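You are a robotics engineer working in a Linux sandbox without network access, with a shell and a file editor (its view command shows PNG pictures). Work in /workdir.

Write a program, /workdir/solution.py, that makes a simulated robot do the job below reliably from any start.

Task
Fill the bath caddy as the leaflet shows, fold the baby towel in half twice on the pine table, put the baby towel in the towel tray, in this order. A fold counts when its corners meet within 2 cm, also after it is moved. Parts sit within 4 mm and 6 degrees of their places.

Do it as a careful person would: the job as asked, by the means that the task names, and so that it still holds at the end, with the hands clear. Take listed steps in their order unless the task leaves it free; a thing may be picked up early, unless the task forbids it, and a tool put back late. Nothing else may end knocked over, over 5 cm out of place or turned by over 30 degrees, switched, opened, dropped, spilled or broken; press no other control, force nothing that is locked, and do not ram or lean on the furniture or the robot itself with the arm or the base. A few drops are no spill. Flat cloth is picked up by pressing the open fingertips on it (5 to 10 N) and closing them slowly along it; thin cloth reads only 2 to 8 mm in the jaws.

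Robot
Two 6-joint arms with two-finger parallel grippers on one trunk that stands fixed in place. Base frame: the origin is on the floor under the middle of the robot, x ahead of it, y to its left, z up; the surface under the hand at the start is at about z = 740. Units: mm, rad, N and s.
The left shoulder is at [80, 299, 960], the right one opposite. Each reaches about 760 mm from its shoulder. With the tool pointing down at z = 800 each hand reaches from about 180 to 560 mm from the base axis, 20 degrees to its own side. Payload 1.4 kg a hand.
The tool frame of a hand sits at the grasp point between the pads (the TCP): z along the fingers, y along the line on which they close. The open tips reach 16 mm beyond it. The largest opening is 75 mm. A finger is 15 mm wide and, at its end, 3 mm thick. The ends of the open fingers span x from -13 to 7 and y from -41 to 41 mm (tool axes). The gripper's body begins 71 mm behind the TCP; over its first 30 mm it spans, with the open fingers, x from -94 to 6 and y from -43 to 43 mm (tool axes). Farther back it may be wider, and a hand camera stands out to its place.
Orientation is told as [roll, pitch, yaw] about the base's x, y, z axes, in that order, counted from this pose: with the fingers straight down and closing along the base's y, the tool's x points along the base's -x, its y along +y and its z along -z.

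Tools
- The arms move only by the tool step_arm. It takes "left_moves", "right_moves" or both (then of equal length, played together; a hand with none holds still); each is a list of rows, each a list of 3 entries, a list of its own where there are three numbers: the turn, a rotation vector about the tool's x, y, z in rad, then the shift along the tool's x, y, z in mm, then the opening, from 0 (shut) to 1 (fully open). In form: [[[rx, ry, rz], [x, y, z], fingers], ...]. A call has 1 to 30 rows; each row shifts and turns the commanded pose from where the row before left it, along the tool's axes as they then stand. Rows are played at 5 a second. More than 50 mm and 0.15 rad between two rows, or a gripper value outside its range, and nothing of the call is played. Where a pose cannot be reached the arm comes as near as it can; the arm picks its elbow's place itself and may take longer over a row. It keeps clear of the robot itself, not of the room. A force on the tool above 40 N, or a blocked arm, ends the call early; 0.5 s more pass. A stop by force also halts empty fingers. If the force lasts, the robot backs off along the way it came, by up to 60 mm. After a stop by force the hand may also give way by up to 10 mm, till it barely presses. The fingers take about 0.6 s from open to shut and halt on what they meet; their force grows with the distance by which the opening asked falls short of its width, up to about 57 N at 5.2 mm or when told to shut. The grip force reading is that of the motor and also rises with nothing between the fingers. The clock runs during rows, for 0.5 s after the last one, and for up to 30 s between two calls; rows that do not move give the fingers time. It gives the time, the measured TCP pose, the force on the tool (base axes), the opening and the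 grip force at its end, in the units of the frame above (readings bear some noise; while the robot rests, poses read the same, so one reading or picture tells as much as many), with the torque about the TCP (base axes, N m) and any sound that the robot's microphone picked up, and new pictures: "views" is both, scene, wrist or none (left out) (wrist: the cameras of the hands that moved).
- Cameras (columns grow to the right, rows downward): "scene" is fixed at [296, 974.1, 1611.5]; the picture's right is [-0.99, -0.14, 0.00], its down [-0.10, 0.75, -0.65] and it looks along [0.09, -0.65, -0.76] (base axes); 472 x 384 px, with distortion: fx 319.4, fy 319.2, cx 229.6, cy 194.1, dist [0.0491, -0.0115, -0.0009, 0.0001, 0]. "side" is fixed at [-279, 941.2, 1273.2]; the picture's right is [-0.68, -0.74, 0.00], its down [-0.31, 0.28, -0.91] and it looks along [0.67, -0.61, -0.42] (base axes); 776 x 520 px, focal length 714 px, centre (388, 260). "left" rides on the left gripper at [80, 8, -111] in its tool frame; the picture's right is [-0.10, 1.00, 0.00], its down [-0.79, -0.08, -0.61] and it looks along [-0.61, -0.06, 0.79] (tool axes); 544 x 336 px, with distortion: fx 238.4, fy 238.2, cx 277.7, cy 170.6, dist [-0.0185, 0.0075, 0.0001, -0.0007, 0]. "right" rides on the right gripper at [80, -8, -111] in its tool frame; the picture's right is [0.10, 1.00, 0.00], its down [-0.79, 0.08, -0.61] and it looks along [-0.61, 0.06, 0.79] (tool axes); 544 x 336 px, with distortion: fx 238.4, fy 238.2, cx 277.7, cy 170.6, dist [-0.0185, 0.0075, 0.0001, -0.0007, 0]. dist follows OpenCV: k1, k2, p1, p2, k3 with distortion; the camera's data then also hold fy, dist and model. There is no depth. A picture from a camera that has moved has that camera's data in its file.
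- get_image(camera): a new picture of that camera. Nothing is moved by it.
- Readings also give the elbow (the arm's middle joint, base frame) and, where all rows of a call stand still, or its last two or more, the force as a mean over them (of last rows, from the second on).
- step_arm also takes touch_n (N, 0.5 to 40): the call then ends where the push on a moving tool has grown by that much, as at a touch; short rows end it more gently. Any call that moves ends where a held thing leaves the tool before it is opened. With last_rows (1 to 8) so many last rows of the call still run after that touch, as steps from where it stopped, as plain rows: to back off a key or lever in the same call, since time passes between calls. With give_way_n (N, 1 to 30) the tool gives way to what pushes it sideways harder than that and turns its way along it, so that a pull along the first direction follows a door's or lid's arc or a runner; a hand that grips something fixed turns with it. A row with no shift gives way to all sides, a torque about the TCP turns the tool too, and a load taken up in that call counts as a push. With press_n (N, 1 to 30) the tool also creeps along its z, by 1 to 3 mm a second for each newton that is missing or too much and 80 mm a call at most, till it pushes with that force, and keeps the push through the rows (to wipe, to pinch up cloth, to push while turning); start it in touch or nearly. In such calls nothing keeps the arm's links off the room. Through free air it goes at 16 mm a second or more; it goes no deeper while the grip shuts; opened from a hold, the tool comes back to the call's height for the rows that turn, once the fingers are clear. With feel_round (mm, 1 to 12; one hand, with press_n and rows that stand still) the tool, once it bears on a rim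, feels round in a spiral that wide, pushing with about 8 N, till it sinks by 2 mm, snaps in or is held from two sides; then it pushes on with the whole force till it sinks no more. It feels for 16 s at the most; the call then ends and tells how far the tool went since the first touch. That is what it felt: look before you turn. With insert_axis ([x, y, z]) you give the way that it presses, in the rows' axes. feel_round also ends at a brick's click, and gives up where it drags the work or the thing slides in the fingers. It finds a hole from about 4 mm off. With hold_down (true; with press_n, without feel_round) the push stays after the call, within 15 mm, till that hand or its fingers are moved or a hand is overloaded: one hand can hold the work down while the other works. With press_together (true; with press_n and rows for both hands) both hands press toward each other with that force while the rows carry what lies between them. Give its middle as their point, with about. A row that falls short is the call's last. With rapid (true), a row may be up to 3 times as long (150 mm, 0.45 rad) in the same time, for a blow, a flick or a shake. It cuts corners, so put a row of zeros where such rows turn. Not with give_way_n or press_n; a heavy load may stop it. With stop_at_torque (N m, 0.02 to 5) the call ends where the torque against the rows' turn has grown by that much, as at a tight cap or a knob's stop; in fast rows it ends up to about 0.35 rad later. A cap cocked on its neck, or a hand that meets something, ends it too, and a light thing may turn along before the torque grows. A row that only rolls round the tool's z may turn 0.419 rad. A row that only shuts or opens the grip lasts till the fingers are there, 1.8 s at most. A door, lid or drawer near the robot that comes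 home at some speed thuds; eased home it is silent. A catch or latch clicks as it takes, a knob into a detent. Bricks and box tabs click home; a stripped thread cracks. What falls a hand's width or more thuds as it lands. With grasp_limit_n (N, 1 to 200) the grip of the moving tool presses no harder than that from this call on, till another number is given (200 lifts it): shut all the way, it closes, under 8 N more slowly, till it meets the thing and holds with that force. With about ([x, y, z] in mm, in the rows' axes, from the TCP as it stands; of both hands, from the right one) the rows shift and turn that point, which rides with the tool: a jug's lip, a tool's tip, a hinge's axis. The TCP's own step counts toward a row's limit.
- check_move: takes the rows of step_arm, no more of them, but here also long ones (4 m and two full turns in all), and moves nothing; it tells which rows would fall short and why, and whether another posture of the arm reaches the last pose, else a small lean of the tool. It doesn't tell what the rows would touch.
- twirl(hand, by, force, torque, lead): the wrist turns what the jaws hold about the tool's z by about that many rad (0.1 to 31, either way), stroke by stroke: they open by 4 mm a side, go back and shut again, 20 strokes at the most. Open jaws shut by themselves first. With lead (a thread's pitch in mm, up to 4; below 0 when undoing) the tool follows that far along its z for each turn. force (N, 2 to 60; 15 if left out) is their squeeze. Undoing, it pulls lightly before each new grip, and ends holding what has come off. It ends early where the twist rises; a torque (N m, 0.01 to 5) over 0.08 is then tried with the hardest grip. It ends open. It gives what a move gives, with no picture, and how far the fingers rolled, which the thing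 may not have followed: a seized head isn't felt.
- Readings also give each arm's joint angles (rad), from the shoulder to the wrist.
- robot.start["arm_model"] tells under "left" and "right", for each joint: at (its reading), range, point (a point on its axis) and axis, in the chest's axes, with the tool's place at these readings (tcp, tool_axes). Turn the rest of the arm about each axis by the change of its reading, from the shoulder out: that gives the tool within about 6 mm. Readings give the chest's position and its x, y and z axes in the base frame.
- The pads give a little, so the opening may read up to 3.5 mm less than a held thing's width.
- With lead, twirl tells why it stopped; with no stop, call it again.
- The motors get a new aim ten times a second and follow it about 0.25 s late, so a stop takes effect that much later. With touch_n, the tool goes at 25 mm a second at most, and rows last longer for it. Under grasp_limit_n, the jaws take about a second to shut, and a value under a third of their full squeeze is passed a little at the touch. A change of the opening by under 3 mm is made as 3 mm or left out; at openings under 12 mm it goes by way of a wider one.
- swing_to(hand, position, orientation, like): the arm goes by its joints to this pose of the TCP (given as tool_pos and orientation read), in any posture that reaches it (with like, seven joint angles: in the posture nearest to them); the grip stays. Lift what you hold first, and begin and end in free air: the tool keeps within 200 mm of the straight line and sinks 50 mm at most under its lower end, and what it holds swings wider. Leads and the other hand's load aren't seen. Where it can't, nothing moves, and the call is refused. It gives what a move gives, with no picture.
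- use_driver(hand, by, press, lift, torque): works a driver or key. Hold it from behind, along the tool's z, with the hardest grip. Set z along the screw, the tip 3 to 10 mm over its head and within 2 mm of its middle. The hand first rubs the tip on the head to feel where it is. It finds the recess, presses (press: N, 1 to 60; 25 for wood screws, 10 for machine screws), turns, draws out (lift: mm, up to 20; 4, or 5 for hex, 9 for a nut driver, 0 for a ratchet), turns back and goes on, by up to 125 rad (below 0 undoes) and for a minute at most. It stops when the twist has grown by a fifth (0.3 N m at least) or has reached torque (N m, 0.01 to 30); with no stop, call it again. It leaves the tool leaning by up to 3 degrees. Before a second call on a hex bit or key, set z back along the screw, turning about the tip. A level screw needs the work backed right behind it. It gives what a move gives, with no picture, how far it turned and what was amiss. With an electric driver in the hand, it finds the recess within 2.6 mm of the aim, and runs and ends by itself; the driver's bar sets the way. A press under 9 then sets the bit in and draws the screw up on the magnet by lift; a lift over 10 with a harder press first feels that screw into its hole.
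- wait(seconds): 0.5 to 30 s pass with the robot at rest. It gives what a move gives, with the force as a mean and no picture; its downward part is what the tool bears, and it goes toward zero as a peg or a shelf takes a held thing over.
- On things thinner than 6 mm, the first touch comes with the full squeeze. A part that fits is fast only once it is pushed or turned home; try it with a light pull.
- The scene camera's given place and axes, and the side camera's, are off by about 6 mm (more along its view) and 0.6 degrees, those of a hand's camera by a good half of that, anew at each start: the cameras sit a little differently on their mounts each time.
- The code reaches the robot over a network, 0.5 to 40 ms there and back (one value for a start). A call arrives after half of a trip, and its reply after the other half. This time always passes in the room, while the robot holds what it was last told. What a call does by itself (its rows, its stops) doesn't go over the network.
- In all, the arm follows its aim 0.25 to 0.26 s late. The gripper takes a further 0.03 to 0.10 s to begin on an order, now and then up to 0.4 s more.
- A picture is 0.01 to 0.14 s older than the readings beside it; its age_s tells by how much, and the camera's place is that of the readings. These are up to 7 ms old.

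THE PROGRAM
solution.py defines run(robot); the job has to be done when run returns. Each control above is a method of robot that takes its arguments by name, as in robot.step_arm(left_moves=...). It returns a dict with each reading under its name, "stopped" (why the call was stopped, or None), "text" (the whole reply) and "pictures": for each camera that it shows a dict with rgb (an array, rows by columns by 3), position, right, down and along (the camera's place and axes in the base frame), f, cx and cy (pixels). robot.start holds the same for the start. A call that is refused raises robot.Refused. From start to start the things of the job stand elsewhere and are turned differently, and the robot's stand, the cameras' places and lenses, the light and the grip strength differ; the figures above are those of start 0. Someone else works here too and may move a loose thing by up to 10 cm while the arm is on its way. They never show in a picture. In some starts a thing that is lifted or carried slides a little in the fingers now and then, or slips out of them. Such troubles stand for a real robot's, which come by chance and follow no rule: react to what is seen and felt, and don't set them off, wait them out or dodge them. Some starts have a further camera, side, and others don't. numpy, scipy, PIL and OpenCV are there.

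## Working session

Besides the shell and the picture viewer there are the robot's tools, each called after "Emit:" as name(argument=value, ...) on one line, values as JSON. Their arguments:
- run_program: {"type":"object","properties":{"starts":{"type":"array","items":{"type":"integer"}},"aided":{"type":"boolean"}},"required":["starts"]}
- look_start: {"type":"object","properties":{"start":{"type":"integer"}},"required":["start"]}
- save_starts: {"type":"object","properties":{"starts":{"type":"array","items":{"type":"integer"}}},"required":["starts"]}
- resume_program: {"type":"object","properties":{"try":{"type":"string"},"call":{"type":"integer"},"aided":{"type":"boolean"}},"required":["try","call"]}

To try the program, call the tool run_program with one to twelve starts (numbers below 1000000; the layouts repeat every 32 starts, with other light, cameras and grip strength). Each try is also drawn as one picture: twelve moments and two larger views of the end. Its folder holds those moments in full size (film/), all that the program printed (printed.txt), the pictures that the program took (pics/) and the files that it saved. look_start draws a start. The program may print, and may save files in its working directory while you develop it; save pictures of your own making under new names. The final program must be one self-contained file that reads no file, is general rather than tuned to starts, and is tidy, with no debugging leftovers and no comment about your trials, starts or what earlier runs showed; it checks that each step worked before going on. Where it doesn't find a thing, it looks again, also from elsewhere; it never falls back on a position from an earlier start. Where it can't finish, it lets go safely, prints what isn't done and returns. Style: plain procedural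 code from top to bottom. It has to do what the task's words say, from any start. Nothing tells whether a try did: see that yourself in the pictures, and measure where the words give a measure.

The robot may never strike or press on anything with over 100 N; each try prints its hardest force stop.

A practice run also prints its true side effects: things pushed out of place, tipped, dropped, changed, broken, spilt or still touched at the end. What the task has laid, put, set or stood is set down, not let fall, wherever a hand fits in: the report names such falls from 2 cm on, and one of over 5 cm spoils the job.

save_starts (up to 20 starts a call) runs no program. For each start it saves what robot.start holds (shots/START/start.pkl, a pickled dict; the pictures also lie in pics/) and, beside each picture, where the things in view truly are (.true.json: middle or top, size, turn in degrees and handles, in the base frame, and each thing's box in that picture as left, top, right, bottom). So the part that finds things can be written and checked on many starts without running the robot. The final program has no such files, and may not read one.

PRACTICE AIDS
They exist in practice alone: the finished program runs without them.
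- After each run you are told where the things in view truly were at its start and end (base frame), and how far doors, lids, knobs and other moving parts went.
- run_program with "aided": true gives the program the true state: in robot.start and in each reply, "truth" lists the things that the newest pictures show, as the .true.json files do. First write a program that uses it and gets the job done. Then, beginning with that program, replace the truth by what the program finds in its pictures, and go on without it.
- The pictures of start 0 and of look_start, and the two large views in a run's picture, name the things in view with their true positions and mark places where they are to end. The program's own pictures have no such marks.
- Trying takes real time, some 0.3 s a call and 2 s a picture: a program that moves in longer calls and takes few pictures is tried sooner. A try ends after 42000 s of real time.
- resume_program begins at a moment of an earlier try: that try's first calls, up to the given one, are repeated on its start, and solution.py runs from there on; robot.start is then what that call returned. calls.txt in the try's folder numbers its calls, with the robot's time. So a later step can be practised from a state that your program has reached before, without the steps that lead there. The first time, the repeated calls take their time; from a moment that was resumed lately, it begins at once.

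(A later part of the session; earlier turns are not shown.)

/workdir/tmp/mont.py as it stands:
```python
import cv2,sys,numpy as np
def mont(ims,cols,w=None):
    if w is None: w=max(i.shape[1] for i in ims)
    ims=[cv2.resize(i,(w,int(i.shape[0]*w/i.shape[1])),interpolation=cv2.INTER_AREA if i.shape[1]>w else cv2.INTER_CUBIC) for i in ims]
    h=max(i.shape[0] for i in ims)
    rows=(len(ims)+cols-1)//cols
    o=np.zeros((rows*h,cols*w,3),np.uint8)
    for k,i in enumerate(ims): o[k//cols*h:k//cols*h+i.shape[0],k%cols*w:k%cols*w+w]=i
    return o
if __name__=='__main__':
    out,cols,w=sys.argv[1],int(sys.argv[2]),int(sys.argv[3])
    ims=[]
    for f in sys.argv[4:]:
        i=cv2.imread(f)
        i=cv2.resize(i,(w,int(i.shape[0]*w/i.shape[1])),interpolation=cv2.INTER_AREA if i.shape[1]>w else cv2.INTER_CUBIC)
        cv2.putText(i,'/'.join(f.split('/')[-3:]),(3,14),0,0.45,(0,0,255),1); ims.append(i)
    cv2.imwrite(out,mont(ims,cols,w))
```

```bash
cd /workdir; cat src/p7_towel.py src/p8_run.py
```

```text
# ---------------------------------------------------------- seeing the towel
# An edge's frame lies at its middle, with x into the cloth.

TOWEL_LENGTH, TOWEL_WIDTH = 338.0, 260.0
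TOWEL_SHAPES = [(345, 260), (175, 269), (178, 138)]
TRAY_PARTS = [(block(228, 188, (0, 18, 4), (28, 18, 0)), "sky")]
TRAY_SOLID = (0, 0, 114, 94, 18, 0, 28)


def with_tray(world):
    return gather(bodies(world) + [(world.tray, [TRAY_SOLID])])


def patch_box(views, colour, height):
    """The frame and the size of the least rectangle round the largest patch of a colour on a level, or None."""
    centre = np.array([450.0, -50.0])
    charts = [from_above(view, colour_map(view, colour), centre, (800, 1200), TABLE + height, 2.0) for view in views]
    share = sum(chart * seen for chart, seen in charts) / (sum(seen for _, seen in charts) + 0.01)
    rims = cv2.findContours(cv2.morphologyEx(np.uint8(share > 0.4), cv2.MORPH_OPEN, np.ones((3, 3))), cv2.RETR_EXTERNAL, cv2.CHAIN_APPROX_NONE)[0]
    rims = [rim for rim in rims if cv2.contourArea(rim) > 2000]
    if not rims:
        return None
    rim = max(rims, key=cv2.contourArea)
    R = rot_z(wrap(np.radians(cv2.minAreaRect(rim)[2]), np.pi / 2))
    points = (centre + 2 * rim[:, 0] - np.array(share.shape[::-1]) + 1) @ R[:2, :2]
    return (R @ np.r_[(points.min(0) + points.max(0)) / 2, TABLE], R), np.ptp(points, axis=0) + 2


def edge_of(frame, size, quarter, height):
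    """An edge of a rectangle and its half length: the near, right, far or left one for quarter 0 to 3."""
    R = frame[1] @ rot_z(quarter * np.pi / 2)
    return (frame[0] - R[:, 0] * size[quarter % 2] / 2 + height * UP, R), size[1 - quarter % 2] / 2


def cloth_ends(view, spots, outward, search, screens):
    """How far out from each spot the picture shows the cloth to end, and where it shows that plainly."""
    offsets = np.arange(-search - 6, search + 6.01, 0.5)
    points = spots[:, None] + offsets[:, None] * outward
    pixels = project(view, points).reshape(*points.shape[:2], 2)
    seen = in_sight(view, pixels) & ~screened(view.p, points.reshape(-1, 3), screens).reshape(points.shape[:2])
    cloth, unseen = np.cumsum(sample(colour_map(view, "purple"), pixels), 1), np.cumsum(~seen, 1)
    drop = (2 * cloth[:, 12:-12] - cloth[:, :-24] - cloth[:, 24:]) / 12 * (unseen[:, 24:] == unseen[:, :-24])
    return offsets[12 + drop.argmax(1)], drop.max(1) > 0.6


def see_edge(views, edge, half, screens, search=35):
    """An edge of the towel and its half length, as pictures show it and the two edges beside it; None if they don't."""
    for reach in (search, 12):
        lines = [(np.array([[0, y, 0] for y in np.linspace(15 - half, half - 15, 24)]), np.array([-1, 0, 0]))]
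        lines += [(np.array([[x, side * half, 0] for x in range(15, 100, 7)]), np.array([0, side, 0])) for side in (1, -1)]
        rows = []
        for (spots, outward), view in product(lines, views):
            found, plain = cloth_ends(view, placed(spots, edge), edge[1] @ outward, reach, screens)
            rows += [[*outward[:2], abs(outward[1]), np.cross(spot, outward)[2] * 1e-3, gap] for spot, gap in zip(spots[plain], found[plain])]
        rows = np.reshape(rows, (-1, 5))
        if (rows[:, 2] == 0).sum() < 6 or (rows[:, 2] == 1).sum() < 4:
            return None
        step = robust_step(rows[:, :4], -rows[:, 4], reach / 6, np.diag(1 / np.square([40, 40, 5, 100])), np.zeros(4))[0]
        edge, half = compose(edge, (np.r_[step[:2], 0], rot_z(step[3] * 1e-3))), half + step[2]
    return edge, half


def corner_offset(view, edge, side, screens):
    """How far the corner on one side of a long edge lies from where that edge has it, by one picture alone."""
    lines = [([[0, side * y, 0] for y in range(55, 121, 5)], [-1, 0, 0]), ([[x, side * TOWEL_WIDTH / 2, 0] for x in range(7, 50, 3)], [0, side, 0])]
    ends = [(edge[1] @ outward, *cloth_ends(view, placed(np.array(spots, float), edge), edge[1] @ outward, 14, screens)) for spots, outward in lines]
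    return sum((outward * np.median(found[plain]) for outward, found, plain in ends if plain.sum() > 3), np.zeros(3))


def hover_at(arm, world, point):
    """Go to high above a point, with the camera on the table ahead."""
    lean = np.interp(np.linalg.norm(point[:2] - shoulder(arm)[:2]), [260, 390, 450, 510], [-0.08, 0.14, 0.28, 0.48])
    R = rot_z(heading(arm, point)) @ rot_y(-lean) @ tool_axes(-heading(arm, point))
    follow((arm, travel(arm, world, lifted(arm, (np.r_[point[:2], TABLE], R), 250))), rest=2)


def view_table(arm, world, place):
    hover_at(arm, world, np.array(place, float))
    return look(arm)


def see_towel(world):
    """The towel's outline in pictures from both hands, and how often that shows it to be folded (None: crumpled)."""
    views = []
    for places in ([(250, 270), (250, -160)], [(390, 200), (390, -90)], [(300, 420), (330, -330)]):
        views += [view_table(arm, world, place) for arm, place in zip(world.arms, places)]
        box = patch_box(views, "purple", 8)
        if box and len(views) > 2:
            folds = [k for k, shape in enumerate(TOWEL_SHAPES) if np.abs(box[1] - shape).max() < 28]
            return Record(views=views, frame=box[0], size=box[1], folds=folds[0] if folds else None)
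    raise Trouble("the towel was not found")


def towel_edge(world, towel, quarter):
    height = (3, 7, 14)[towel.folds or 0]
    found = see_edge(towel.views, *edge_of(*patch_box(towel.views, "purple", height), quarter, height), with_tray(world))
    if found is None:
        raise Trouble("the towel's edge was not seen")
    return found


def tray_in(view, world):
    """Find the tray in a picture, where it was or where its colour is. Its frame has x along its long sides."""
    guesses = [world.tray] if world.tray else []
    box = patch_box([view], "sky", 28)
    if box and np.abs(np.sort(box[1])[::-1] - np.multiply(TRAY_SOLID[2:4], 2)).max() < 20:
        (p, R), size = box
        guesses.append((p, rot_z(wrap(yaw_of(R) + (size[0] < size[1]) * np.pi / 2, np.pi))))
    fits = [fit_outline([view], TRAY_PARTS, pose, freedom(pose, [10, 10, 3], [10, 10, 60]), None, (12, 8, 5, 3, 2, 2)) for pose in guesses]
    (p, R), share, count = max(fits, key=lambda fit: fit[1] * fit[2], default=((None, None), 0, 0))
    if share < 0.55 or count < 60:
        return None
    world.tray = levelled((np.r_[p[:2], TABLE], R))
    return world.tray


def see_tray(arm, world):
    for place in [(330, -250), (400, -330), (400, -150), (270, -400), (480, -280)]:
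        tray = tray_in(view_table(arm, world, place), world)
        if tray:
            return tray
    raise Trouble("the towel tray was not found")


# --------------------------------------------------------- handling the towel
# An edge is taken between one finger on the cloth and one on the table beside it.
# The hand is placed by a point of its own, most often the pinch between the tips.

PINCH = np.array([1.0, 0.0, 12.0])
TILTS = np.arange(-0.7, 0.71, 0.05)


def cloth_pose(arm, solids, point, inward, sense, scoop, aside, opening=None):
    """The tool's pose for a pinch at a point, with the jaws closing along inward, and how awkward it is. The tips tilt
    to the left by aside, and inward as nearly by scoop as reach and solids allow. With an opening, the inner tip
    is over the point and the lower one on the table."""
    across = np.cross(UP, inward)
    upright = rot(aside * inward) @ tool_axes(np.arctan2(sense * across[1], sense * across[0]))
    best = Record(cost=np.inf, pose=None)
    for dislike, ahead in sorted((16 * (ahead - scoop) ** 2, ahead) for ahead in ([scoop] if opening else TILTS)):
        if dislike > best.cost:
            break
        R = rot(-ahead * across) @ upright
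        p = point - R @ PINCH
        if opening:
            tips = [R @ [1, side * (opening / 2 + 1.5), 16] for side in (-sense, sense)]
            p = np.r_[(point - tips[0])[:2], TABLE + 1 - min(tips[0][2], tips[1][2])]
        q = motors_for(arm, p, R)
        if slack(q) > 0.06:
            body = arm_spheres(arm, q, hand_spheres(opening) if opening else PALM)
            gap = min(clearance(body, solids), lowest(body[-len(PALM) - 3:]) - TABLE - 15)
            cost = dislike + (max(1.05 - elbow_bend(arm, q), 0) / 0.3) ** 2 + max(2 - gap, 0) ** 2
            best = Record(cost=cost, pose=(p, R)) if cost < best.cost else best
    return best


def beside(world, arm, pose, margin=40):
    """The solids in the way of one arm while the other holds a pose, if any."""
    spheres = [] if pose is None else arm_spheres(arm, motors_for(arm, *pose), PALM) + [0, 0, 0, margin]
    return gather(bodies(world) + [((np.array([x, y, z]), np.eye(3)), [(0, 0, r, r, r, -r, r)]) for x, y, z, r in spheres])


def glide(arms, paths, step=18.0, **options):
    """Take each arm's pinch straight through the poses of its path, all arms in step."""
    ways, postures = [[tool_pose(arm), *path] for arm, path in zip(arms, paths)], [[] for _ in arms]
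    for k in range(1, len(ways[0])):
        count = max(len(line(arm, way[k - 1], way[k], step, PINCH)) for arm, way in zip(arms, ways))
        for arm, way, run in zip(arms, ways, postures):
            run += line(arm, way[k - 1], way[k], step, PINCH, count)
    reply = follow(*zip(arms, postures), **options)
    gaps = [compose(invert(path[-1]), tool_pose(arm)) for arm, path in zip(arms, paths)]
    if any(np.linalg.norm(p) + 150 * np.linalg.norm(rot_vector(R)) > 45 for p, R in gaps):
        for arm in arms:
            regain_command(arm, reply)
        raise Trouble("the arms fell short of their goal")


def set_jaws(arms, opening):
    """Go to an opening at once. A halt because the cloth moves in the jaws does no harm."""
    for _ in range(2):
        try:
            return play([(arm, [arm.command] * 2, [opening / 75] * 2) for arm in arms], grasp_limit_n=200)
        except Trouble as trouble:
            print("While working the jaws: %s" % trouble)


def hover_over(arms, world, poses, opening):
    """Bring the open hands over poses; two hands come from the sides."""
    for arm, (p, R) in list(zip(arms, poses))[::-1]:
        arm.grip = opening / 75
        wide = lifted(arm, (p + [10, 50 * arm.side, 0], R), 140) if len(arms) > 1 else lifted(arm, (p, R), 70)
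        follow((arm, travel(arm, world, wide)), rest=2)
    if len(arms) > 1:
        glide(arms, [[lifted(arm, pose, height) for height in (130, 70)] for arm, pose in zip(arms, poses)], step=25, rest=2)


def pressing(arm, pose, depth):
    """The pose that a hand strives for to press straight down."""
    return pose[0] - depth * (UP + 0.3 * rot_z(heading(arm, pose[0]))[:, 0]), pose[1]


def press_on(arms, poses, depth, inside=np.zeros(3)):
    """From above, press the fingertips on the cloth. Gives the poses that the hands then strive for.
    Close to the tray they come down further inside, and make room by going outward."""
    stops = [(inside, 45), (inside, 19), (0, 19), (0, 10)] if inside.any() else [(0, 10)]
    glide(arms, [[lifted(arm, (p + aside, R), height) for aside, height in stops] for arm, (p, R) in zip(arms, poses)], step=10, learn=0.6)
    pressed = [pressing(arm, pose, depth) for arm, pose in zip(arms, poses)]
    try:
        glide(arms, [[pose] for pose in pressed], step=6, learn=0)
    except Trouble as trouble:
        print("While pressing on the towel: %s" % trouble)
        pressed = [((p + pose[0]) / 2, R) for (p, R), pose in zip(pressed, poses)]
        glide(arms, [[pose] for pose in pressed], step=6, learn=0)
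    if any(miss(arm, *pose, PINCH)[2] < -12 for arm, pose in zip(arms, poses)):
        raise Trouble("a finger came down on something")
    return pressed


def shut_from_outside(arm, pose, way, opening, rows=4):
    """Shut the jaws while the hand goes a way inward, so that the inner finger doesn't drag the cloth under it."""
    commands = with_leads(arm, line(arm, pose, (pose[0] + way, pose[1]), 1, count=rows))[0]
    grips = [width / 75 * (width > 12) for width in np.linspace(opening, 0, rows + 1)[1:]]
    try:
        play([(arm, commands + commands[-1:], grips + [0])], grasp_limit_n=200)
    except Trouble as trouble:
        print("While working the jaws: %s" % trouble)
        set_jaws([arm], 0)


def release(arms, opening):
    """Let the cloth go and rise from it."""
    set_jaws(arms, opening)
    for height, step in ((30, 10), (50, 25)):
        glide(arms, [[lifted(arm, tool_pose(arm), height)] for arm in arms], step=step, learn=0)


def hand_poses(world, hold, frame, knot):
    """The poses of the holding hands at a knot (x, y, height, scoop) of a frame whose x points into the cloth
    as it lay, and their cost. At height 0 the open fingers stand on the cloth."""
    (x, y, height, scoop), poses, cost = knot, [], 0
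    for arm, aside, offset in zip(hold.arms, hold.asides, hold.offsets):
        point = np.r_[(placed(np.array([x, y + arm.side * (hold.taut if height else hold.apart) / 2, 0]), frame) + offset)[:2], TABLE + height]
        way = cloth_pose(arm, beside(world, hold.arms[0], poses[0] if poses else None), point, frame[1][:, 0], 1 if poses else -1,
                         scoop, aside, None if height else hold.opening)
        poses, cost = poses + [way.pose], cost + way.cost
    return poses, cost


def reachable_poses(world, hold, frame, knot):
    poses, cost = hand_poses(world, hold, frame, knot)
    if np.isinf(cost + hold.cost):
        raise Trouble("the towel is out of reach")
    return poses


def plan_hold(world, arms, grip, stops):
    """A grip with its arms, its cost, and for each arm the sideways tilt that best suits all stops (frame, knot).
    That tilt stays the same till the release, or the hand would twist the cloth."""
    hold = Record(**vars(grip), arms=arms, asides=[], offsets=[np.zeros(3)] * len(arms), cost=np.inf)
    for count, arm in enumerate(arms):
        chosen, hold.cost = hold.asides[:count], np.inf
        for dislike, aside in sorted((grip.upright * (aside + arm.side * grip.splay) ** 2, aside) for aside in TILTS):
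            if dislike < hold.cost:
                trial = Record(**{**vars(hold), "asides": chosen + [aside]})
                cost = dislike + sum(hand_poses(world, trial, *stop)[1] for stop in stops)
                hold.cost, hold.asides = min((hold.cost, hold.asides), (cost, trial.asides))
        if np.isinf(hold.cost):
            break
    return hold


def stand_back(world, busy):
    for arm in world.arms:
        if all(arm is not other for other in busy):
            hover_at(arm, world, shoulder(arm) + [190, 60 * arm.side, 0])


def take_edge(world, hold, found):
    """Look at an edge of the towel from close by and grip it. Gives its frame, and notes how far astray in it the hands came down."""
    stand_back(world, hold.arms)
    hover_over(hold.arms, world, reachable_poses(world, hold, found[0], hold.start), hold.opening)
    views = [look(arm) for arm in hold.arms]
    close = see_edge(views, *found, with_tray(world), 20)
< truncated lines 286-342 >
...ER_ALL + 60]
    holding = [arm for arm in low if holds(arm)]
    try:
        if holding:
            glide(holding, [[(np.r_[p[:2], min(p[2], TABLE + 55)], R)] for p, R in map(tool_pose, holding)], learn=0)
    except Trouble as trouble:
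        print("While lowering the towel: %s" % trouble)
    try:
        if low:
            release(low, 44)
    except Trouble as trouble:
        print("While getting clear: %s" % trouble)


def try_on_towel(world, step, *arguments):
    """Give what a step gives, or None after a mishap."""
    try:
        return step(world, *arguments)
    except Trouble as trouble:
        print("While handling the towel: %s" % trouble)
        let_towel_go(world)


# ---------------------------------------------------------- freeing the towel
# A hem that is caught at the foot of the caddy or of a block would drag it along. It is pinched
# up there and levered out over that thing's top edge, which also holds the thing in its place.

def caught_at(world, solids, least_gap):
    """Where the left hem runs into a solid, as a frame with x into that solid; None if it is clear of them."""
    edge, half = towel_edge(world, see_towel(world), 3)
    ys = np.arange(10 - half, half - 10, 4)
    gaps = np.array([room_for(edge, solids, [0], y) for y in ys])
    if gaps.min() > least_gap:
        return None
    y = ys[gaps.argmin()] + 9 * np.sign(ys[gaps < gaps.min() + 8].mean() - ys[gaps.argmin()])
    return turned_back(compose(edge, (np.array([-np.interp(y, ys, gaps), y, 0]), np.eye(3))))


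def lever_out(world, wall, opening):
    """Pinch up the cloth at the foot of a wall, and tilt the hand over that wall while bearing down on it."""
    arm, knots = world.arms[0], [(-12, 0, 0, 0.08)] + [(-14, 0, 1, -tilt) for tilt in (0.2, 0.4, 0.55, 0.7)]
    poses = reachable_poses(world, plan_hold(world, [arm], fingertips(opening, 20), [(wall, knot) for knot in knots]), wall, knots[0])
    inward, along = wall[1][:, 0], wall[1][:, 1]
    stand_back(world, [arm])
    hover_over([arm], world, poses, opening)
    pressed = press_on([arm], poses, 12, -8 * inward)[0]
    shut_from_outside(arm, pressed, 0.35 * opening * inward - 3 * UP, opening, 12)
    if arm.width < 1.5:
        raise Trouble("the cloth was not pinched up")
    pinch, push = placed(PINCH, tool_pose(arm)), give(arm, -18 * UP)
    axes = [rot(tilt * along) @ pressed[1] for tilt in (0, 0.2, 0.4, 0.55, 0.78)]
    steps = [(pinch + share * push - R @ PINCH, R) for R, share in zip(axes, (0.25, 0.45, 0.85, 1, 1))]
    for start, end in zip(steps, steps[1:]):
        follow((arm, line(arm, start, end, 6, PINCH)), learn=0)
    glide([arm], [[(pinch - 10 * inward - R @ PINCH, R) for R in (axes[3], axes[0])]], step=10, learn=0)
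    release([arm], 30)


def free_hem(world, crowd):
    """See to it that the flat towel is not caught at any of some bodies. Drawing it away from them shows whether it has come free."""
    wall = None
    for opening in (54, 58, 50, 62, 54, 58, 50, None):
        wall = try_on_towel(world, caught_at, gather(crowd), 13 if wall else 2.8)
        if wall is None:
            return
        if opening:
            try_on_towel(world, lever_out, wall, opening)
            try_on_towel(world, slide, wall[0] - 200 * wall[1][:, 0], -88 * wall[1][:, 0], 9)
    raise Trouble("the towel's hem is caught")


# ---------------------------------------------------------- folding the towel
# The first fold leaves the top layer a little to the left, because the second
# fold takes more cloth from its outer layer than from its inner one.

SINGLE = Record(opening=36.0, start=(24, 0, 0, 0.1), depth=9.0, advance=0, least=1.2, upright=12, splay=0.15, apart=237.0, taut=253.0)
DOUBLE = Record(opening=44.0, start=(34, 0, 0, 0.4), depth=9.0, advance=17, least=3.0, upright=50, splay=0, apart=0, taut=0)
FOURFOLD = Record(opening=56.0, start=(38, 0, 0, 0.3), depth=9.0, advance=20, least=6.0, upright=20, splay=0, apart=0, taut=0)
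FINGER_ROOM = 50.0
STAGGER = 10.5
HEM = 19.0
SHORTFALL = 4.4
SQUARED = -51.0
CLEAR_OF_TRUNK = 230.0


def free_place(world, nearest):
    """A frame for the first fold's line, close to the nearest one possible, with room for the cloth and for a finger at its right."""
    solids = with_tray(world)
    rims = [(range(-20, 180, 10), 130 + STAGGER, 14), (range(-20, 180, 10), -130, 10), (range(65, 110, 10), -130, FINGER_ROOM)]

    def crowding(shift):
        frame = compose(nearest, (np.r_[shift, 0], np.eye(3)))
        lacks = [max(wanted - room_for(frame, solids, xs, y), 0) for xs, y, wanted in rims]
        return np.square(lacks) @ [1, 1, 0.15] + np.square(shift) @ [0.02, 0.01]
    return compose(nearest, (np.r_[min(product(range(0, 71, 10), range(-60, 61, 3)), key=crowding), 0], np.eye(3)))


def ease_tray_aside(world, distance):
    """Make room beside the towel: the fingertips draw the tray a little to the right by its wall."""
    arm, world.eased = world.arms[1], True
    frame = turned_back(see_tray(arm, world))
    stops = [(frame, (0, y, 21, 0)) for y in (60, 84 + distance, 70 + distance)]
    hold = plan_hold(world, [arm], fingertips(70, 20), stops)
    poses = [reachable_poses(world, hold, *stop)[0] for stop in stops]
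    hover_over([arm], world, poses[:1], hold.opening)
    seen = tray_in(look(arm), world)
    if seen and np.linalg.norm(seen[0] - frame[0]) > 10:
        world.eased = False
        raise Trouble("the tray is not where it was")
    glide([arm], [poses], step=8, learn=0)
    release([arm], hold.opening)
    see_tray(arm, world)


def fold_away(world, towel):
    """The first fold: both hands take the near edge, draw the towel flat and lay that edge on the far one."""
    found = towel_edge(world, towel, 0)
    p, R = found[0]
    slant = SINGLE.apart / 2 * abs(R[1, 0])
    if p[0] - slant < CLEAR_OF_TRUNK:
        far_end = placed(np.array([towel.size[0] / 2 - 75, 18, 0]), towel.frame)
        return slide(world, far_end, np.array([CLEAR_OF_TRUNK + 25 - p[0] + slant, 0, 0]), 6)
    fold = free_place(world, (np.r_[(p + (CLEAR_OF_TRUNK + 42 + slant - p[0]) * R[:, 0])[:2], TABLE], R))
    room = room_for(fold, with_tray(world), range(65, 110, 10), -130)
    if room < FINGER_ROOM - 3 and not world.eased:
        return ease_tray_aside(world, min(FINGER_ROOM + 20 - room, 32))
    far = compose(fold, (np.array([TOWEL_LENGTH / 2, 0, 3]), np.eye(3)))
    draw = [(max(CLEAR_OF_TRUNK + slant - fold[0][0], -65), 0, 25, 0), (-65, 0, 166, 0)]
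    lay = np.array([(x, STAGGER, height, 0) for x, height in ((-169, 158), (-68, 88), (-23.5, 43))])
    hold = plan_hold(world, world.arms, SINGLE, [(found[0], SINGLE.start), (fold, draw[0]), (fold, draw[1]), (far, lay[-1])])
    edge = take_edge(world, hold, found)
    held = np.mean([placed(placed(PINCH, tool_pose(arm)), invert(edge))[0] for arm in hold.arms])
    lay[:, 1] += hold.astray[1]
    carry(world, hold, edge, [(held, 0, 20, 0.05)])
    carry(world, hold, fold, draw)
    seen = see_edge([look(arm) for arm in hold.arms], turned_back(far), TOWEL_WIDTH / 2, with_tray(world), 45)
    if seen:
        corners = placed(np.array([[0, side * TOWEL_WIDTH / 2, 0] for side in (-1, 1)]), compose(invert(far), seen[0]))
        held_deeper = np.clip(6 - 1.3 * corners[:, 0].min(), 0, 18)
        lay[:, 0] -= held_deeper
        far = turned_back(seen[0])
    behind = carry(world, hold, far, lay[:2])
    behind[:, 1] = behind[:, 1].mean()
    hold.offsets = behind + [corner_offset(look(arm), turned_back(far), -arm.side, with_tray(world)) for arm in hold.arms]
    carry(world, hold, far, lay[2:])
    release(hold.arms, 52)


def fold_aside(world, towel):
    """The second fold: one hand takes the middle of the right edge and lays it on the left one.
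    The hand has to stay upright for that, so the right one may first draw the towel its way. Where it lets go
    allows for the first fold's stagger (a wider towel), for the hand's tilts and for where it gripped."""
    edge, half = found = towel_edge(world, towel, 1)
    solids, ways = with_tray(world), []
    room = room_for((edge[0], edge[1] @ rot_z(np.pi / 2)), solids, range(-30, 31, 10), 0)
    grip = Record(**{**vars(DOUBLE), "start": (34, 0, 0, np.interp(room, [22, 38], [0.1, 0.4]))})
    for arm, draw in [(world.arms[0], 0)] + [(world.arms[1], draw) for draw in range(0, 221, 10)]:
        left = compose(edge, (np.array([TOWEL_WIDTH + STAGGER - draw, 0, 0]), np.eye(3)))
        room = room_for((left[0], left[1] @ rot_z(np.pi / 2)), solids, range(-90, 91, 10), TOWEL_WIDTH / 2 + 6)
        if draw and room < 16:
            break
        hold = plan_hold(world, [arm], grip, [(edge, grip.start), (left, (-HEM, 0, 52, -0.15))])
        ways.append((hold.cost + (draw / 400) ** 2 + 0.2 * (room < 38), hold, draw, left))
    _, hold, draw, left = min(ways, key=lambda way: way[0])
    carry(world, hold, take_edge(world, hold, found), [(22, 0, 16, 0.35), (96 - draw - min(draw, 40), 0, 105, 0), (125 - draw, 0, 118, 0)])
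    seen = see_edge([look(hold.arms[0])], turned_back(left), half, solids, 45)
    left = turned_back(seen[0]) if seen else left
    scoop = reachable_poses(world, hold, left, (-HEM, 0, 52, -0.15))[0][1][:, 2] @ left[1][:, 0]
    wider = np.clip(towel.size[1] - TOWEL_SHAPES[1][1], -7, 7)
    shift = wider * np.array([-0.3, -0.7]) + scoop * np.array([20, 15]) + hold.astray[:2] * [-1.5, 1] + [0, 40 * hold.asides[0] - SHORTFALL]
    for x, height in ((-60, 90), (-HEM, 52)):
        hold.offsets = carry(world, hold, left, [(x + shift[0], shift[1], height, -0.15)])
    release(hold.arms, 52)


def put_in_tray(world, towel):
    """Take the folded towel by its back and draw it over the rim into the tray."""
    arm, across = world.arms[1], (np.zeros(3), rot_z(np.pi / 2))
    tray, found = compose(see_tray(arm, world), across), towel_edge(world, towel, 1)
    room = room_for(compose(found[0], across), with_tray(world), range(-30, 31, 10), 0)
    if room < 28:
        return slide(world, towel.frame[0], (52 - room) * towel.frame[1][:, 1], 9, 28)
    way = [(150, 0, 70, 0.3), (100, 0, 80, 0.3), (40, 0, 76, 0.3), (-25, 0, 52, 0.3), (-62, 0, 24, 0.2)]
    hold = plan_hold(world, [arm], FOURFOLD, [(found[0], FOURFOLD.start), (tray, way[0]), (tray, way[-1])])
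    carry(world, hold, take_edge(world, hold, found), [(-15, 0, 22, 0.3)])
    carry(world, hold, tray, way[:2])
    seen = tray_in(look(arm), world)
    carry(world, hold, compose(seen, across) if seen else tray, way[2:])
    release([arm], arm.width + 22)


def see_in_tray(arm, world):
    """From above, how far to the left of the tray's middle the towel's back lies; None if the towel isn't in there."""
    arm.grip = 0.0
    view = view_table(arm, world, (world.tray[0] - 65 * rot_z(heading(arm, world.tray[0]))[:, 0])[:2])
    tray, box = tray_in(view, world), patch_box([view], "purple", 22)
    if tray is None or box is None or np.abs(placed(box[0][0], invert(tray))[:2] / [40, 45]).max() > 1:
        return None
    y = placed(box[0][0], invert(tray))[1] - 66
    found, plain = cloth_ends(view, placed(np.array([[x, y, 18] for x in range(-10, 61, 5)]), tray), -tray[1][:, 1], 25, None)
    return y - (np.median(found[plain]) if plain.any() else 0)


def stroke_top(arm, world, back, height):
    """The top layer falls behind on its way over the rim. Stroke it forward, with the layers under it against the tray's wall."""
    frame = compose(world.tray, (np.zeros(3), rot_z(np.pi / 2)))
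    knots = [(x, -25, height, 0) for x in (back + 9, SQUARED + 28)]
    hold = plan_hold(world, [arm], FOURFOLD, [(frame, knot) for knot in knots])
    first, last = (reachable_poses(world, hold, frame, knot)[0] for knot in knots)
    hover_over([arm], world, [first], 0)
    glide([arm], [[lifted(arm, first, 16)]], step=10, learn=0.6)
    glide([arm], [[first]], step=4, learn=0)
    glide([arm], [[last]], step=5, learn=0)
    release([arm], 0)


def square_up(world):
    """Tell whether the towel lies in the tray, and bring its layers together there."""
    arm = world.arms[1]
    for height in (24, 21, 18):
        back = see_in_tray(arm, world)
        if back is None or back > SQUARED:
            return back is not None
        stroke_top(arm, world, back, height)
    return see_in_tray(arm, world) is not None


def fold_and_put_away(world):
    """Look how far the towel has got and do the next step, till it lies folded in the tray."""
    see_tray(world.arms[1], world)
    free_hem(world, world.stands.values())
    for attempt in range(12):
        towel = see_towel(world)
        away = np.linalg.norm(towel.frame[0] - world.tray[0]) > 70
        if away and towel.folds is None:
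            raise Trouble("the towel lies crumpled")
        if away:
            world.folds = towel.folds
            try_on_towel(world, (fold_away, fold_aside, put_in_tray)[towel.folds], towel)
        if world.folds == 2 and try_on_towel(world, square_up):
            return
    raise Trouble("the towel could not be brought any further")


# ------------------------------------------------------------------- the job

def calibrate_arms(world):
    """Find the caddy, and calibrate one arm after the other on it."""
    left, right = world.arms
    aside = [300, -330, 1000], tool_axes(0, 0.1)
    swing(right, motors_for(right, *aside))
    world.caddy = calibrate(left, find_caddy(left), [100, 100, 300], 8)
    swing(left, motors_for(left, [200, 600, 1000], tool_axes(1.1)))
    calibrate(right, world.caddy, [0.5, 0.5, 2], 7)
    swing(right, motors_for(right, *aside))


def look_round(world):
    """Find all things. The towel can be freed from the caddy only while that is empty."""
    left, right = world.arms
    survey(left, world)
    see_tray(right, world)
    free_hem(world, [(world.caddy, CADDY_SOLIDS)])
    stand_back(world, [left])


def what_is_left(world):
    """The parts of the job that are not done, for a program that has to stop."""
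    left = ["the %s is not in its place in the caddy" % thing.name for thing in world.things if not thing.placed]
    return left + ["the towel is not folded twice"] * (world.folds < 2) + ["the towel is not in the tray"]


def run(robot):
    world = Record(arms=new_arms(robot), things=leaflet_parts(),
                   caddy=None, leaflet=None, tray=None, stands={}, stood=[], doubted=True, folds=0, eased=False)
    try:
        calibrate_arms(world)
        look_round(world)
        fill_caddy(world.arms[0], world)
        fold_and_put_away(world)
        doubts = ["the %s does not sit quite right" % thing.name for thing in world.things if thing.askew]
        print("The caddy is filled, and the towel lies folded in the tray. Not done: %s." % ("; ".join(doubts) or "nothing"))
    except Trouble as trouble:
        print("Stopped, because %s. Not done: %s." % (trouble, "; ".join(what_is_left(world))))
    try:
        if world.caddy is not None:
            stand_back(world, [])
    except Trouble as trouble:
        print("While taking the hands away: %s" % trouble)
```

View /workdir/runs/142_start1055/film.png

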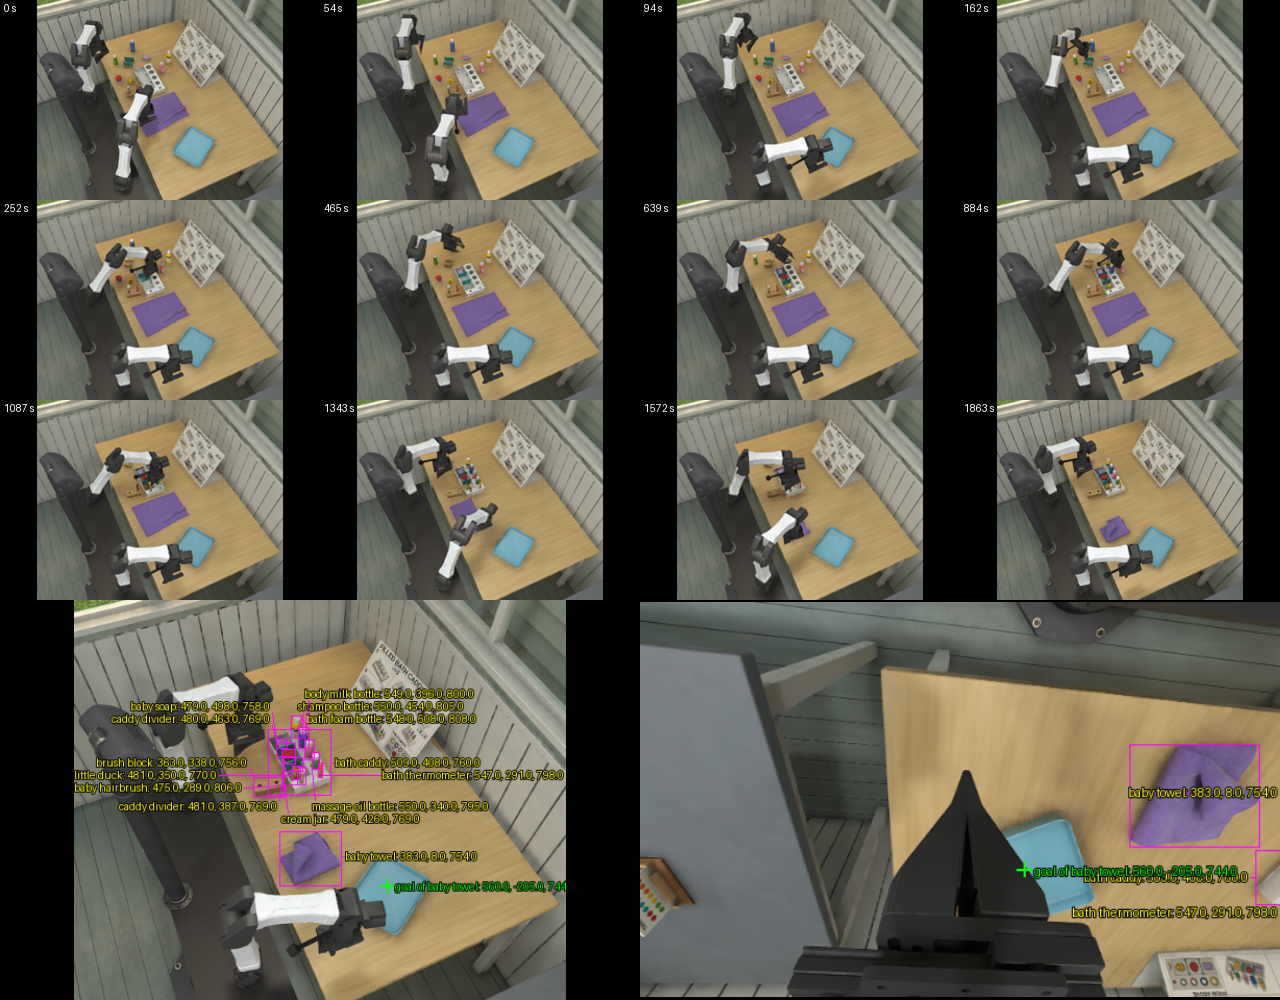

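```bash
cd /workdir; sed -n 280,345p src/p7_towel.py; ls runs/142_start1055/pics/*.png | sed 's/.*\///' | sort -n | awk -F_ '$1>720' | tr '\n' ' '; cat tmp/last.sh
```

```text
def take_edge(world, hold, found):
    """Look at an edge of the towel from close by and grip it. Gives its frame, and notes how far astray in it the hands came down."""
    stand_back(world, hold.arms)
    hover_over(hold.arms, world, reachable_poses(world, hold, found[0], hold.start), hold.opening)
    views = [look(arm) for arm in hold.arms]
    close = see_edge(views, *found, with_tray(world), 20)
    if close is None or np.linalg.norm(close[0][0] - found[0][0]) > 15:
        raise Trouble("the towel is not where it was")
    if hold.apart:
        hold.offsets = [corner_offset(view, close[0], arm.side, with_tray(world)) for arm, view in zip(hold.arms, views)]
    else:
        tray_in(views[0], world)
    poses, inward = reachable_poses(world, hold, close[0], hold.start), close[0][1][:, 0]
    fingers = finger_spheres(hold.opening)
    gap = clearance(np.c_[placed(fingers[:, :3], poses[-1]), fingers[:, 3]], gather([(world.tray, [TRAY_SOLID])]))
    pressed = press_on(hold.arms, poses, hold.depth, np.clip(8 - gap, 0, 24) * inward)
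    hold.astray = -np.mean([miss(arm, *pose, PINCH) for arm, pose in zip(hold.arms, poses)], 0).clip(-5, 5) @ close[0][1]
    if hold.advance:
        shut_from_outside(hold.arms[0], pressed[0], hold.advance * (inward - 0.2 * UP), hold.opening)
    else:
        set_jaws(hold.arms, 0)
    if any(not hold.least < arm.width < hold.least + 9 for arm in hold.arms):
        raise Trouble("the towel's edge was not caught")
    return close[0]


def carry(world, hold, frame, knots):
    """Take the held edge through knots of a frame. Gives the level way by which each hand stays behind the last one."""
    paths = list(zip(*(reachable_poses(world, hold, frame, knot) for knot in knots)))
    glide(hold.arms, paths, learn=0)
    if any(arm.width < 0.6 * hold.least for arm in hold.arms):
        raise Trouble("the towel slipped out of the fingers")
    return np.array([miss(arm, *path[-1], PINCH) for arm, path in zip(hold.arms, paths)]) * [1, 1, 0]


def turned_back(frame):
    return frame[0], frame[1] @ rot_z(np.pi)


def room_for(frame, solids, xs, y):
    """The least gap between the solids and a line on the table, along a frame's x."""
    return clearance(np.c_[placed(np.array([[x, y, 5] for x in xs], float), frame), np.zeros(len(xs))], solids)


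def fingertips(opening, upright=12):
    return Record(opening=opening, upright=upright, splay=0, apart=0, taut=0)


def slide(world, spot, way, depth, height=0):
    """Press the open fingertips on a spot of the towel and draw it along a way."""
    ends = [((p, rot_z(np.pi / 2)), (0, 0, height, 0)) for p in (spot, spot + way)]
    hold = min((plan_hold(world, [arm], fingertips(36), ends) for arm in world.arms), key=lambda hold: hold.cost)
    start, end = (reachable_poses(world, hold, *stop) for stop in ends)
    stand_back(world, hold.arms)
    hover_over(hold.arms, world, start, hold.opening)
    press_on(hold.arms, start, depth)
    glide(hold.arms, [[(end[0][0] - depth * UP, end[0][1])]], step=8, learn=0)
    release(hold.arms, hold.opening)


def let_towel_go(world):
    """After a mishap, lower whatever is still held of the towel, let go and get clear."""
    low = [arm for arm in world.arms if tool_pose(arm)[0][2] < OVER_ALL + 60]
    holding = [arm for arm in low if holds(arm)]
    try:
        if holding:
744_left.png 748_left.png 752_left.png 757_left.png 762_left.png 766_right.png 771_left.png 775_right.png 779_left.png 783_right.png 787_left.png 791_right.png 795_left.png 799_right.png 808_left.png 810_right.png 817_left.png 819_right.png 822_left.png 824_right.png 832_left.png 836_right.png 840_left.png 844_right.png 851_right.png 862_left.png 866_right.png 870_left.png 874_right.png 880_right.png 886_right.png 895_left.png 900_right.png 904_left.png 908_right.png 912_right.png 918_right.png 925_right.png 929_left.png 933_right.png 937_left.png 941_right.png 945_right.png 952_right.png 959_right.png 963_left.png 967_right.png 971_left.png 975_right.png 979_right.png 985_right.png 992_right.png 996_left.png 1000_right.png 1005_left.png 1009_right.png 1013_right.png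 1019_right.png 1026_right.png 1030_left.png 1034_right.png 1038_left.png 1042_right.png 1046_right.png 1052_right.png 1060_right.png 1064_left.png 1068_right.png 1072_left.png 1076_right.png 1080_right.png 1086_right.png 1093_right.png 1097_left.png 1101_right.png 1105_left.png 1109_right.png 1113_right.png 1120_right.png 1127_right.png 1131_left.png 1135_right.png 1139_left.png 1143_right.png 1147_right.png 1153_right.png 1160_right.png 1164_left.png 1168_right.png 1172_left.png 1176_right.png 1180_right.png 1187_right.png 1194_right.png #!/bin/bash
# last.sh [cols width glob] : log of the newest run and a montage of its pictures
d=$(ls -d /workdir/runs/* | sort | tail -1); echo $d; cat $d/log.txt 2>/dev/null
if [ -n "$1" ]; then cd $d/pics; python3 /workdir/tmp/mont.py /workdir/tmp/a.png $1 $2 $(ls $3 | grep -v '^000_' | tail -${4:-16}); fi
```

```bash
cd /workdir/runs/142_start1055/pics; python3 /workdir/tmp/mont.py /workdir/tmp/a.png 3 520 844_right.png 874_right.png 880_right.png 886_right.png 904_left.png 908_right.png 918_right.png 937_left.png 941_right.png 952_right.png 971_left.png 985_right.png; sed -n '/^ *8[4-9][0-9]/p' ../calls.txt | cut -c1-150 | sed -n 1,50p
```

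```text
840 1419.3 s wait
841 1419.3 s get_image
842 1422.5 s step_arm
843 1423.7 s step_arm
844 1424.7 s wait
845 1424.8 s get_image
846 1427.9 s step_arm
847 1429.1 s step_arm
848 1430.1 s wait
849 1430.1 s get_image
850 1432.8 s step_arm
851 1433.9 s step_arm
852 1434.9 s wait
853 1435.0 s get_image
854 1438.4 s step_arm
855 1439.5 s step_arm
856 1443.7 s step_arm
857 1445.6 s step_arm
858 1446.6 s wait
859 1446.7 s get_image
860 1447.9 s step_arm
861 1449.4 s step_arm
862 1450.8 s step_arm
863 1455.1 s step_arm
864 1456.3 s step_arm
865 1457.3 s wait
866 1457.3 s get_image
867 1460.1 s step_arm
868 1461.3 s step_arm
869 1462.3 s wait
870 1462.4 s get_image
871 1466.3 s step_arm
872 1467.5 s step_arm
873 1468.5 s wait
874 1468.6 s get_image
875 1471.8 s step_arm
876 1472.9 s step_arm
877 1473.9 s wait
878 1474.0 s get_image
879 1477.2 s step_arm
880 1478.3 s step_arm
881 1479.3 s wait
882 1479.4 s get_image
883 1482.0 s step_arm
884 1483.1 s step_arm
885 1484.2 s wait
886 1484.2 s get_image
887 1487.6 s step_arm
888 1488.8 s step_arm
889 1493.5 s step_arm
```

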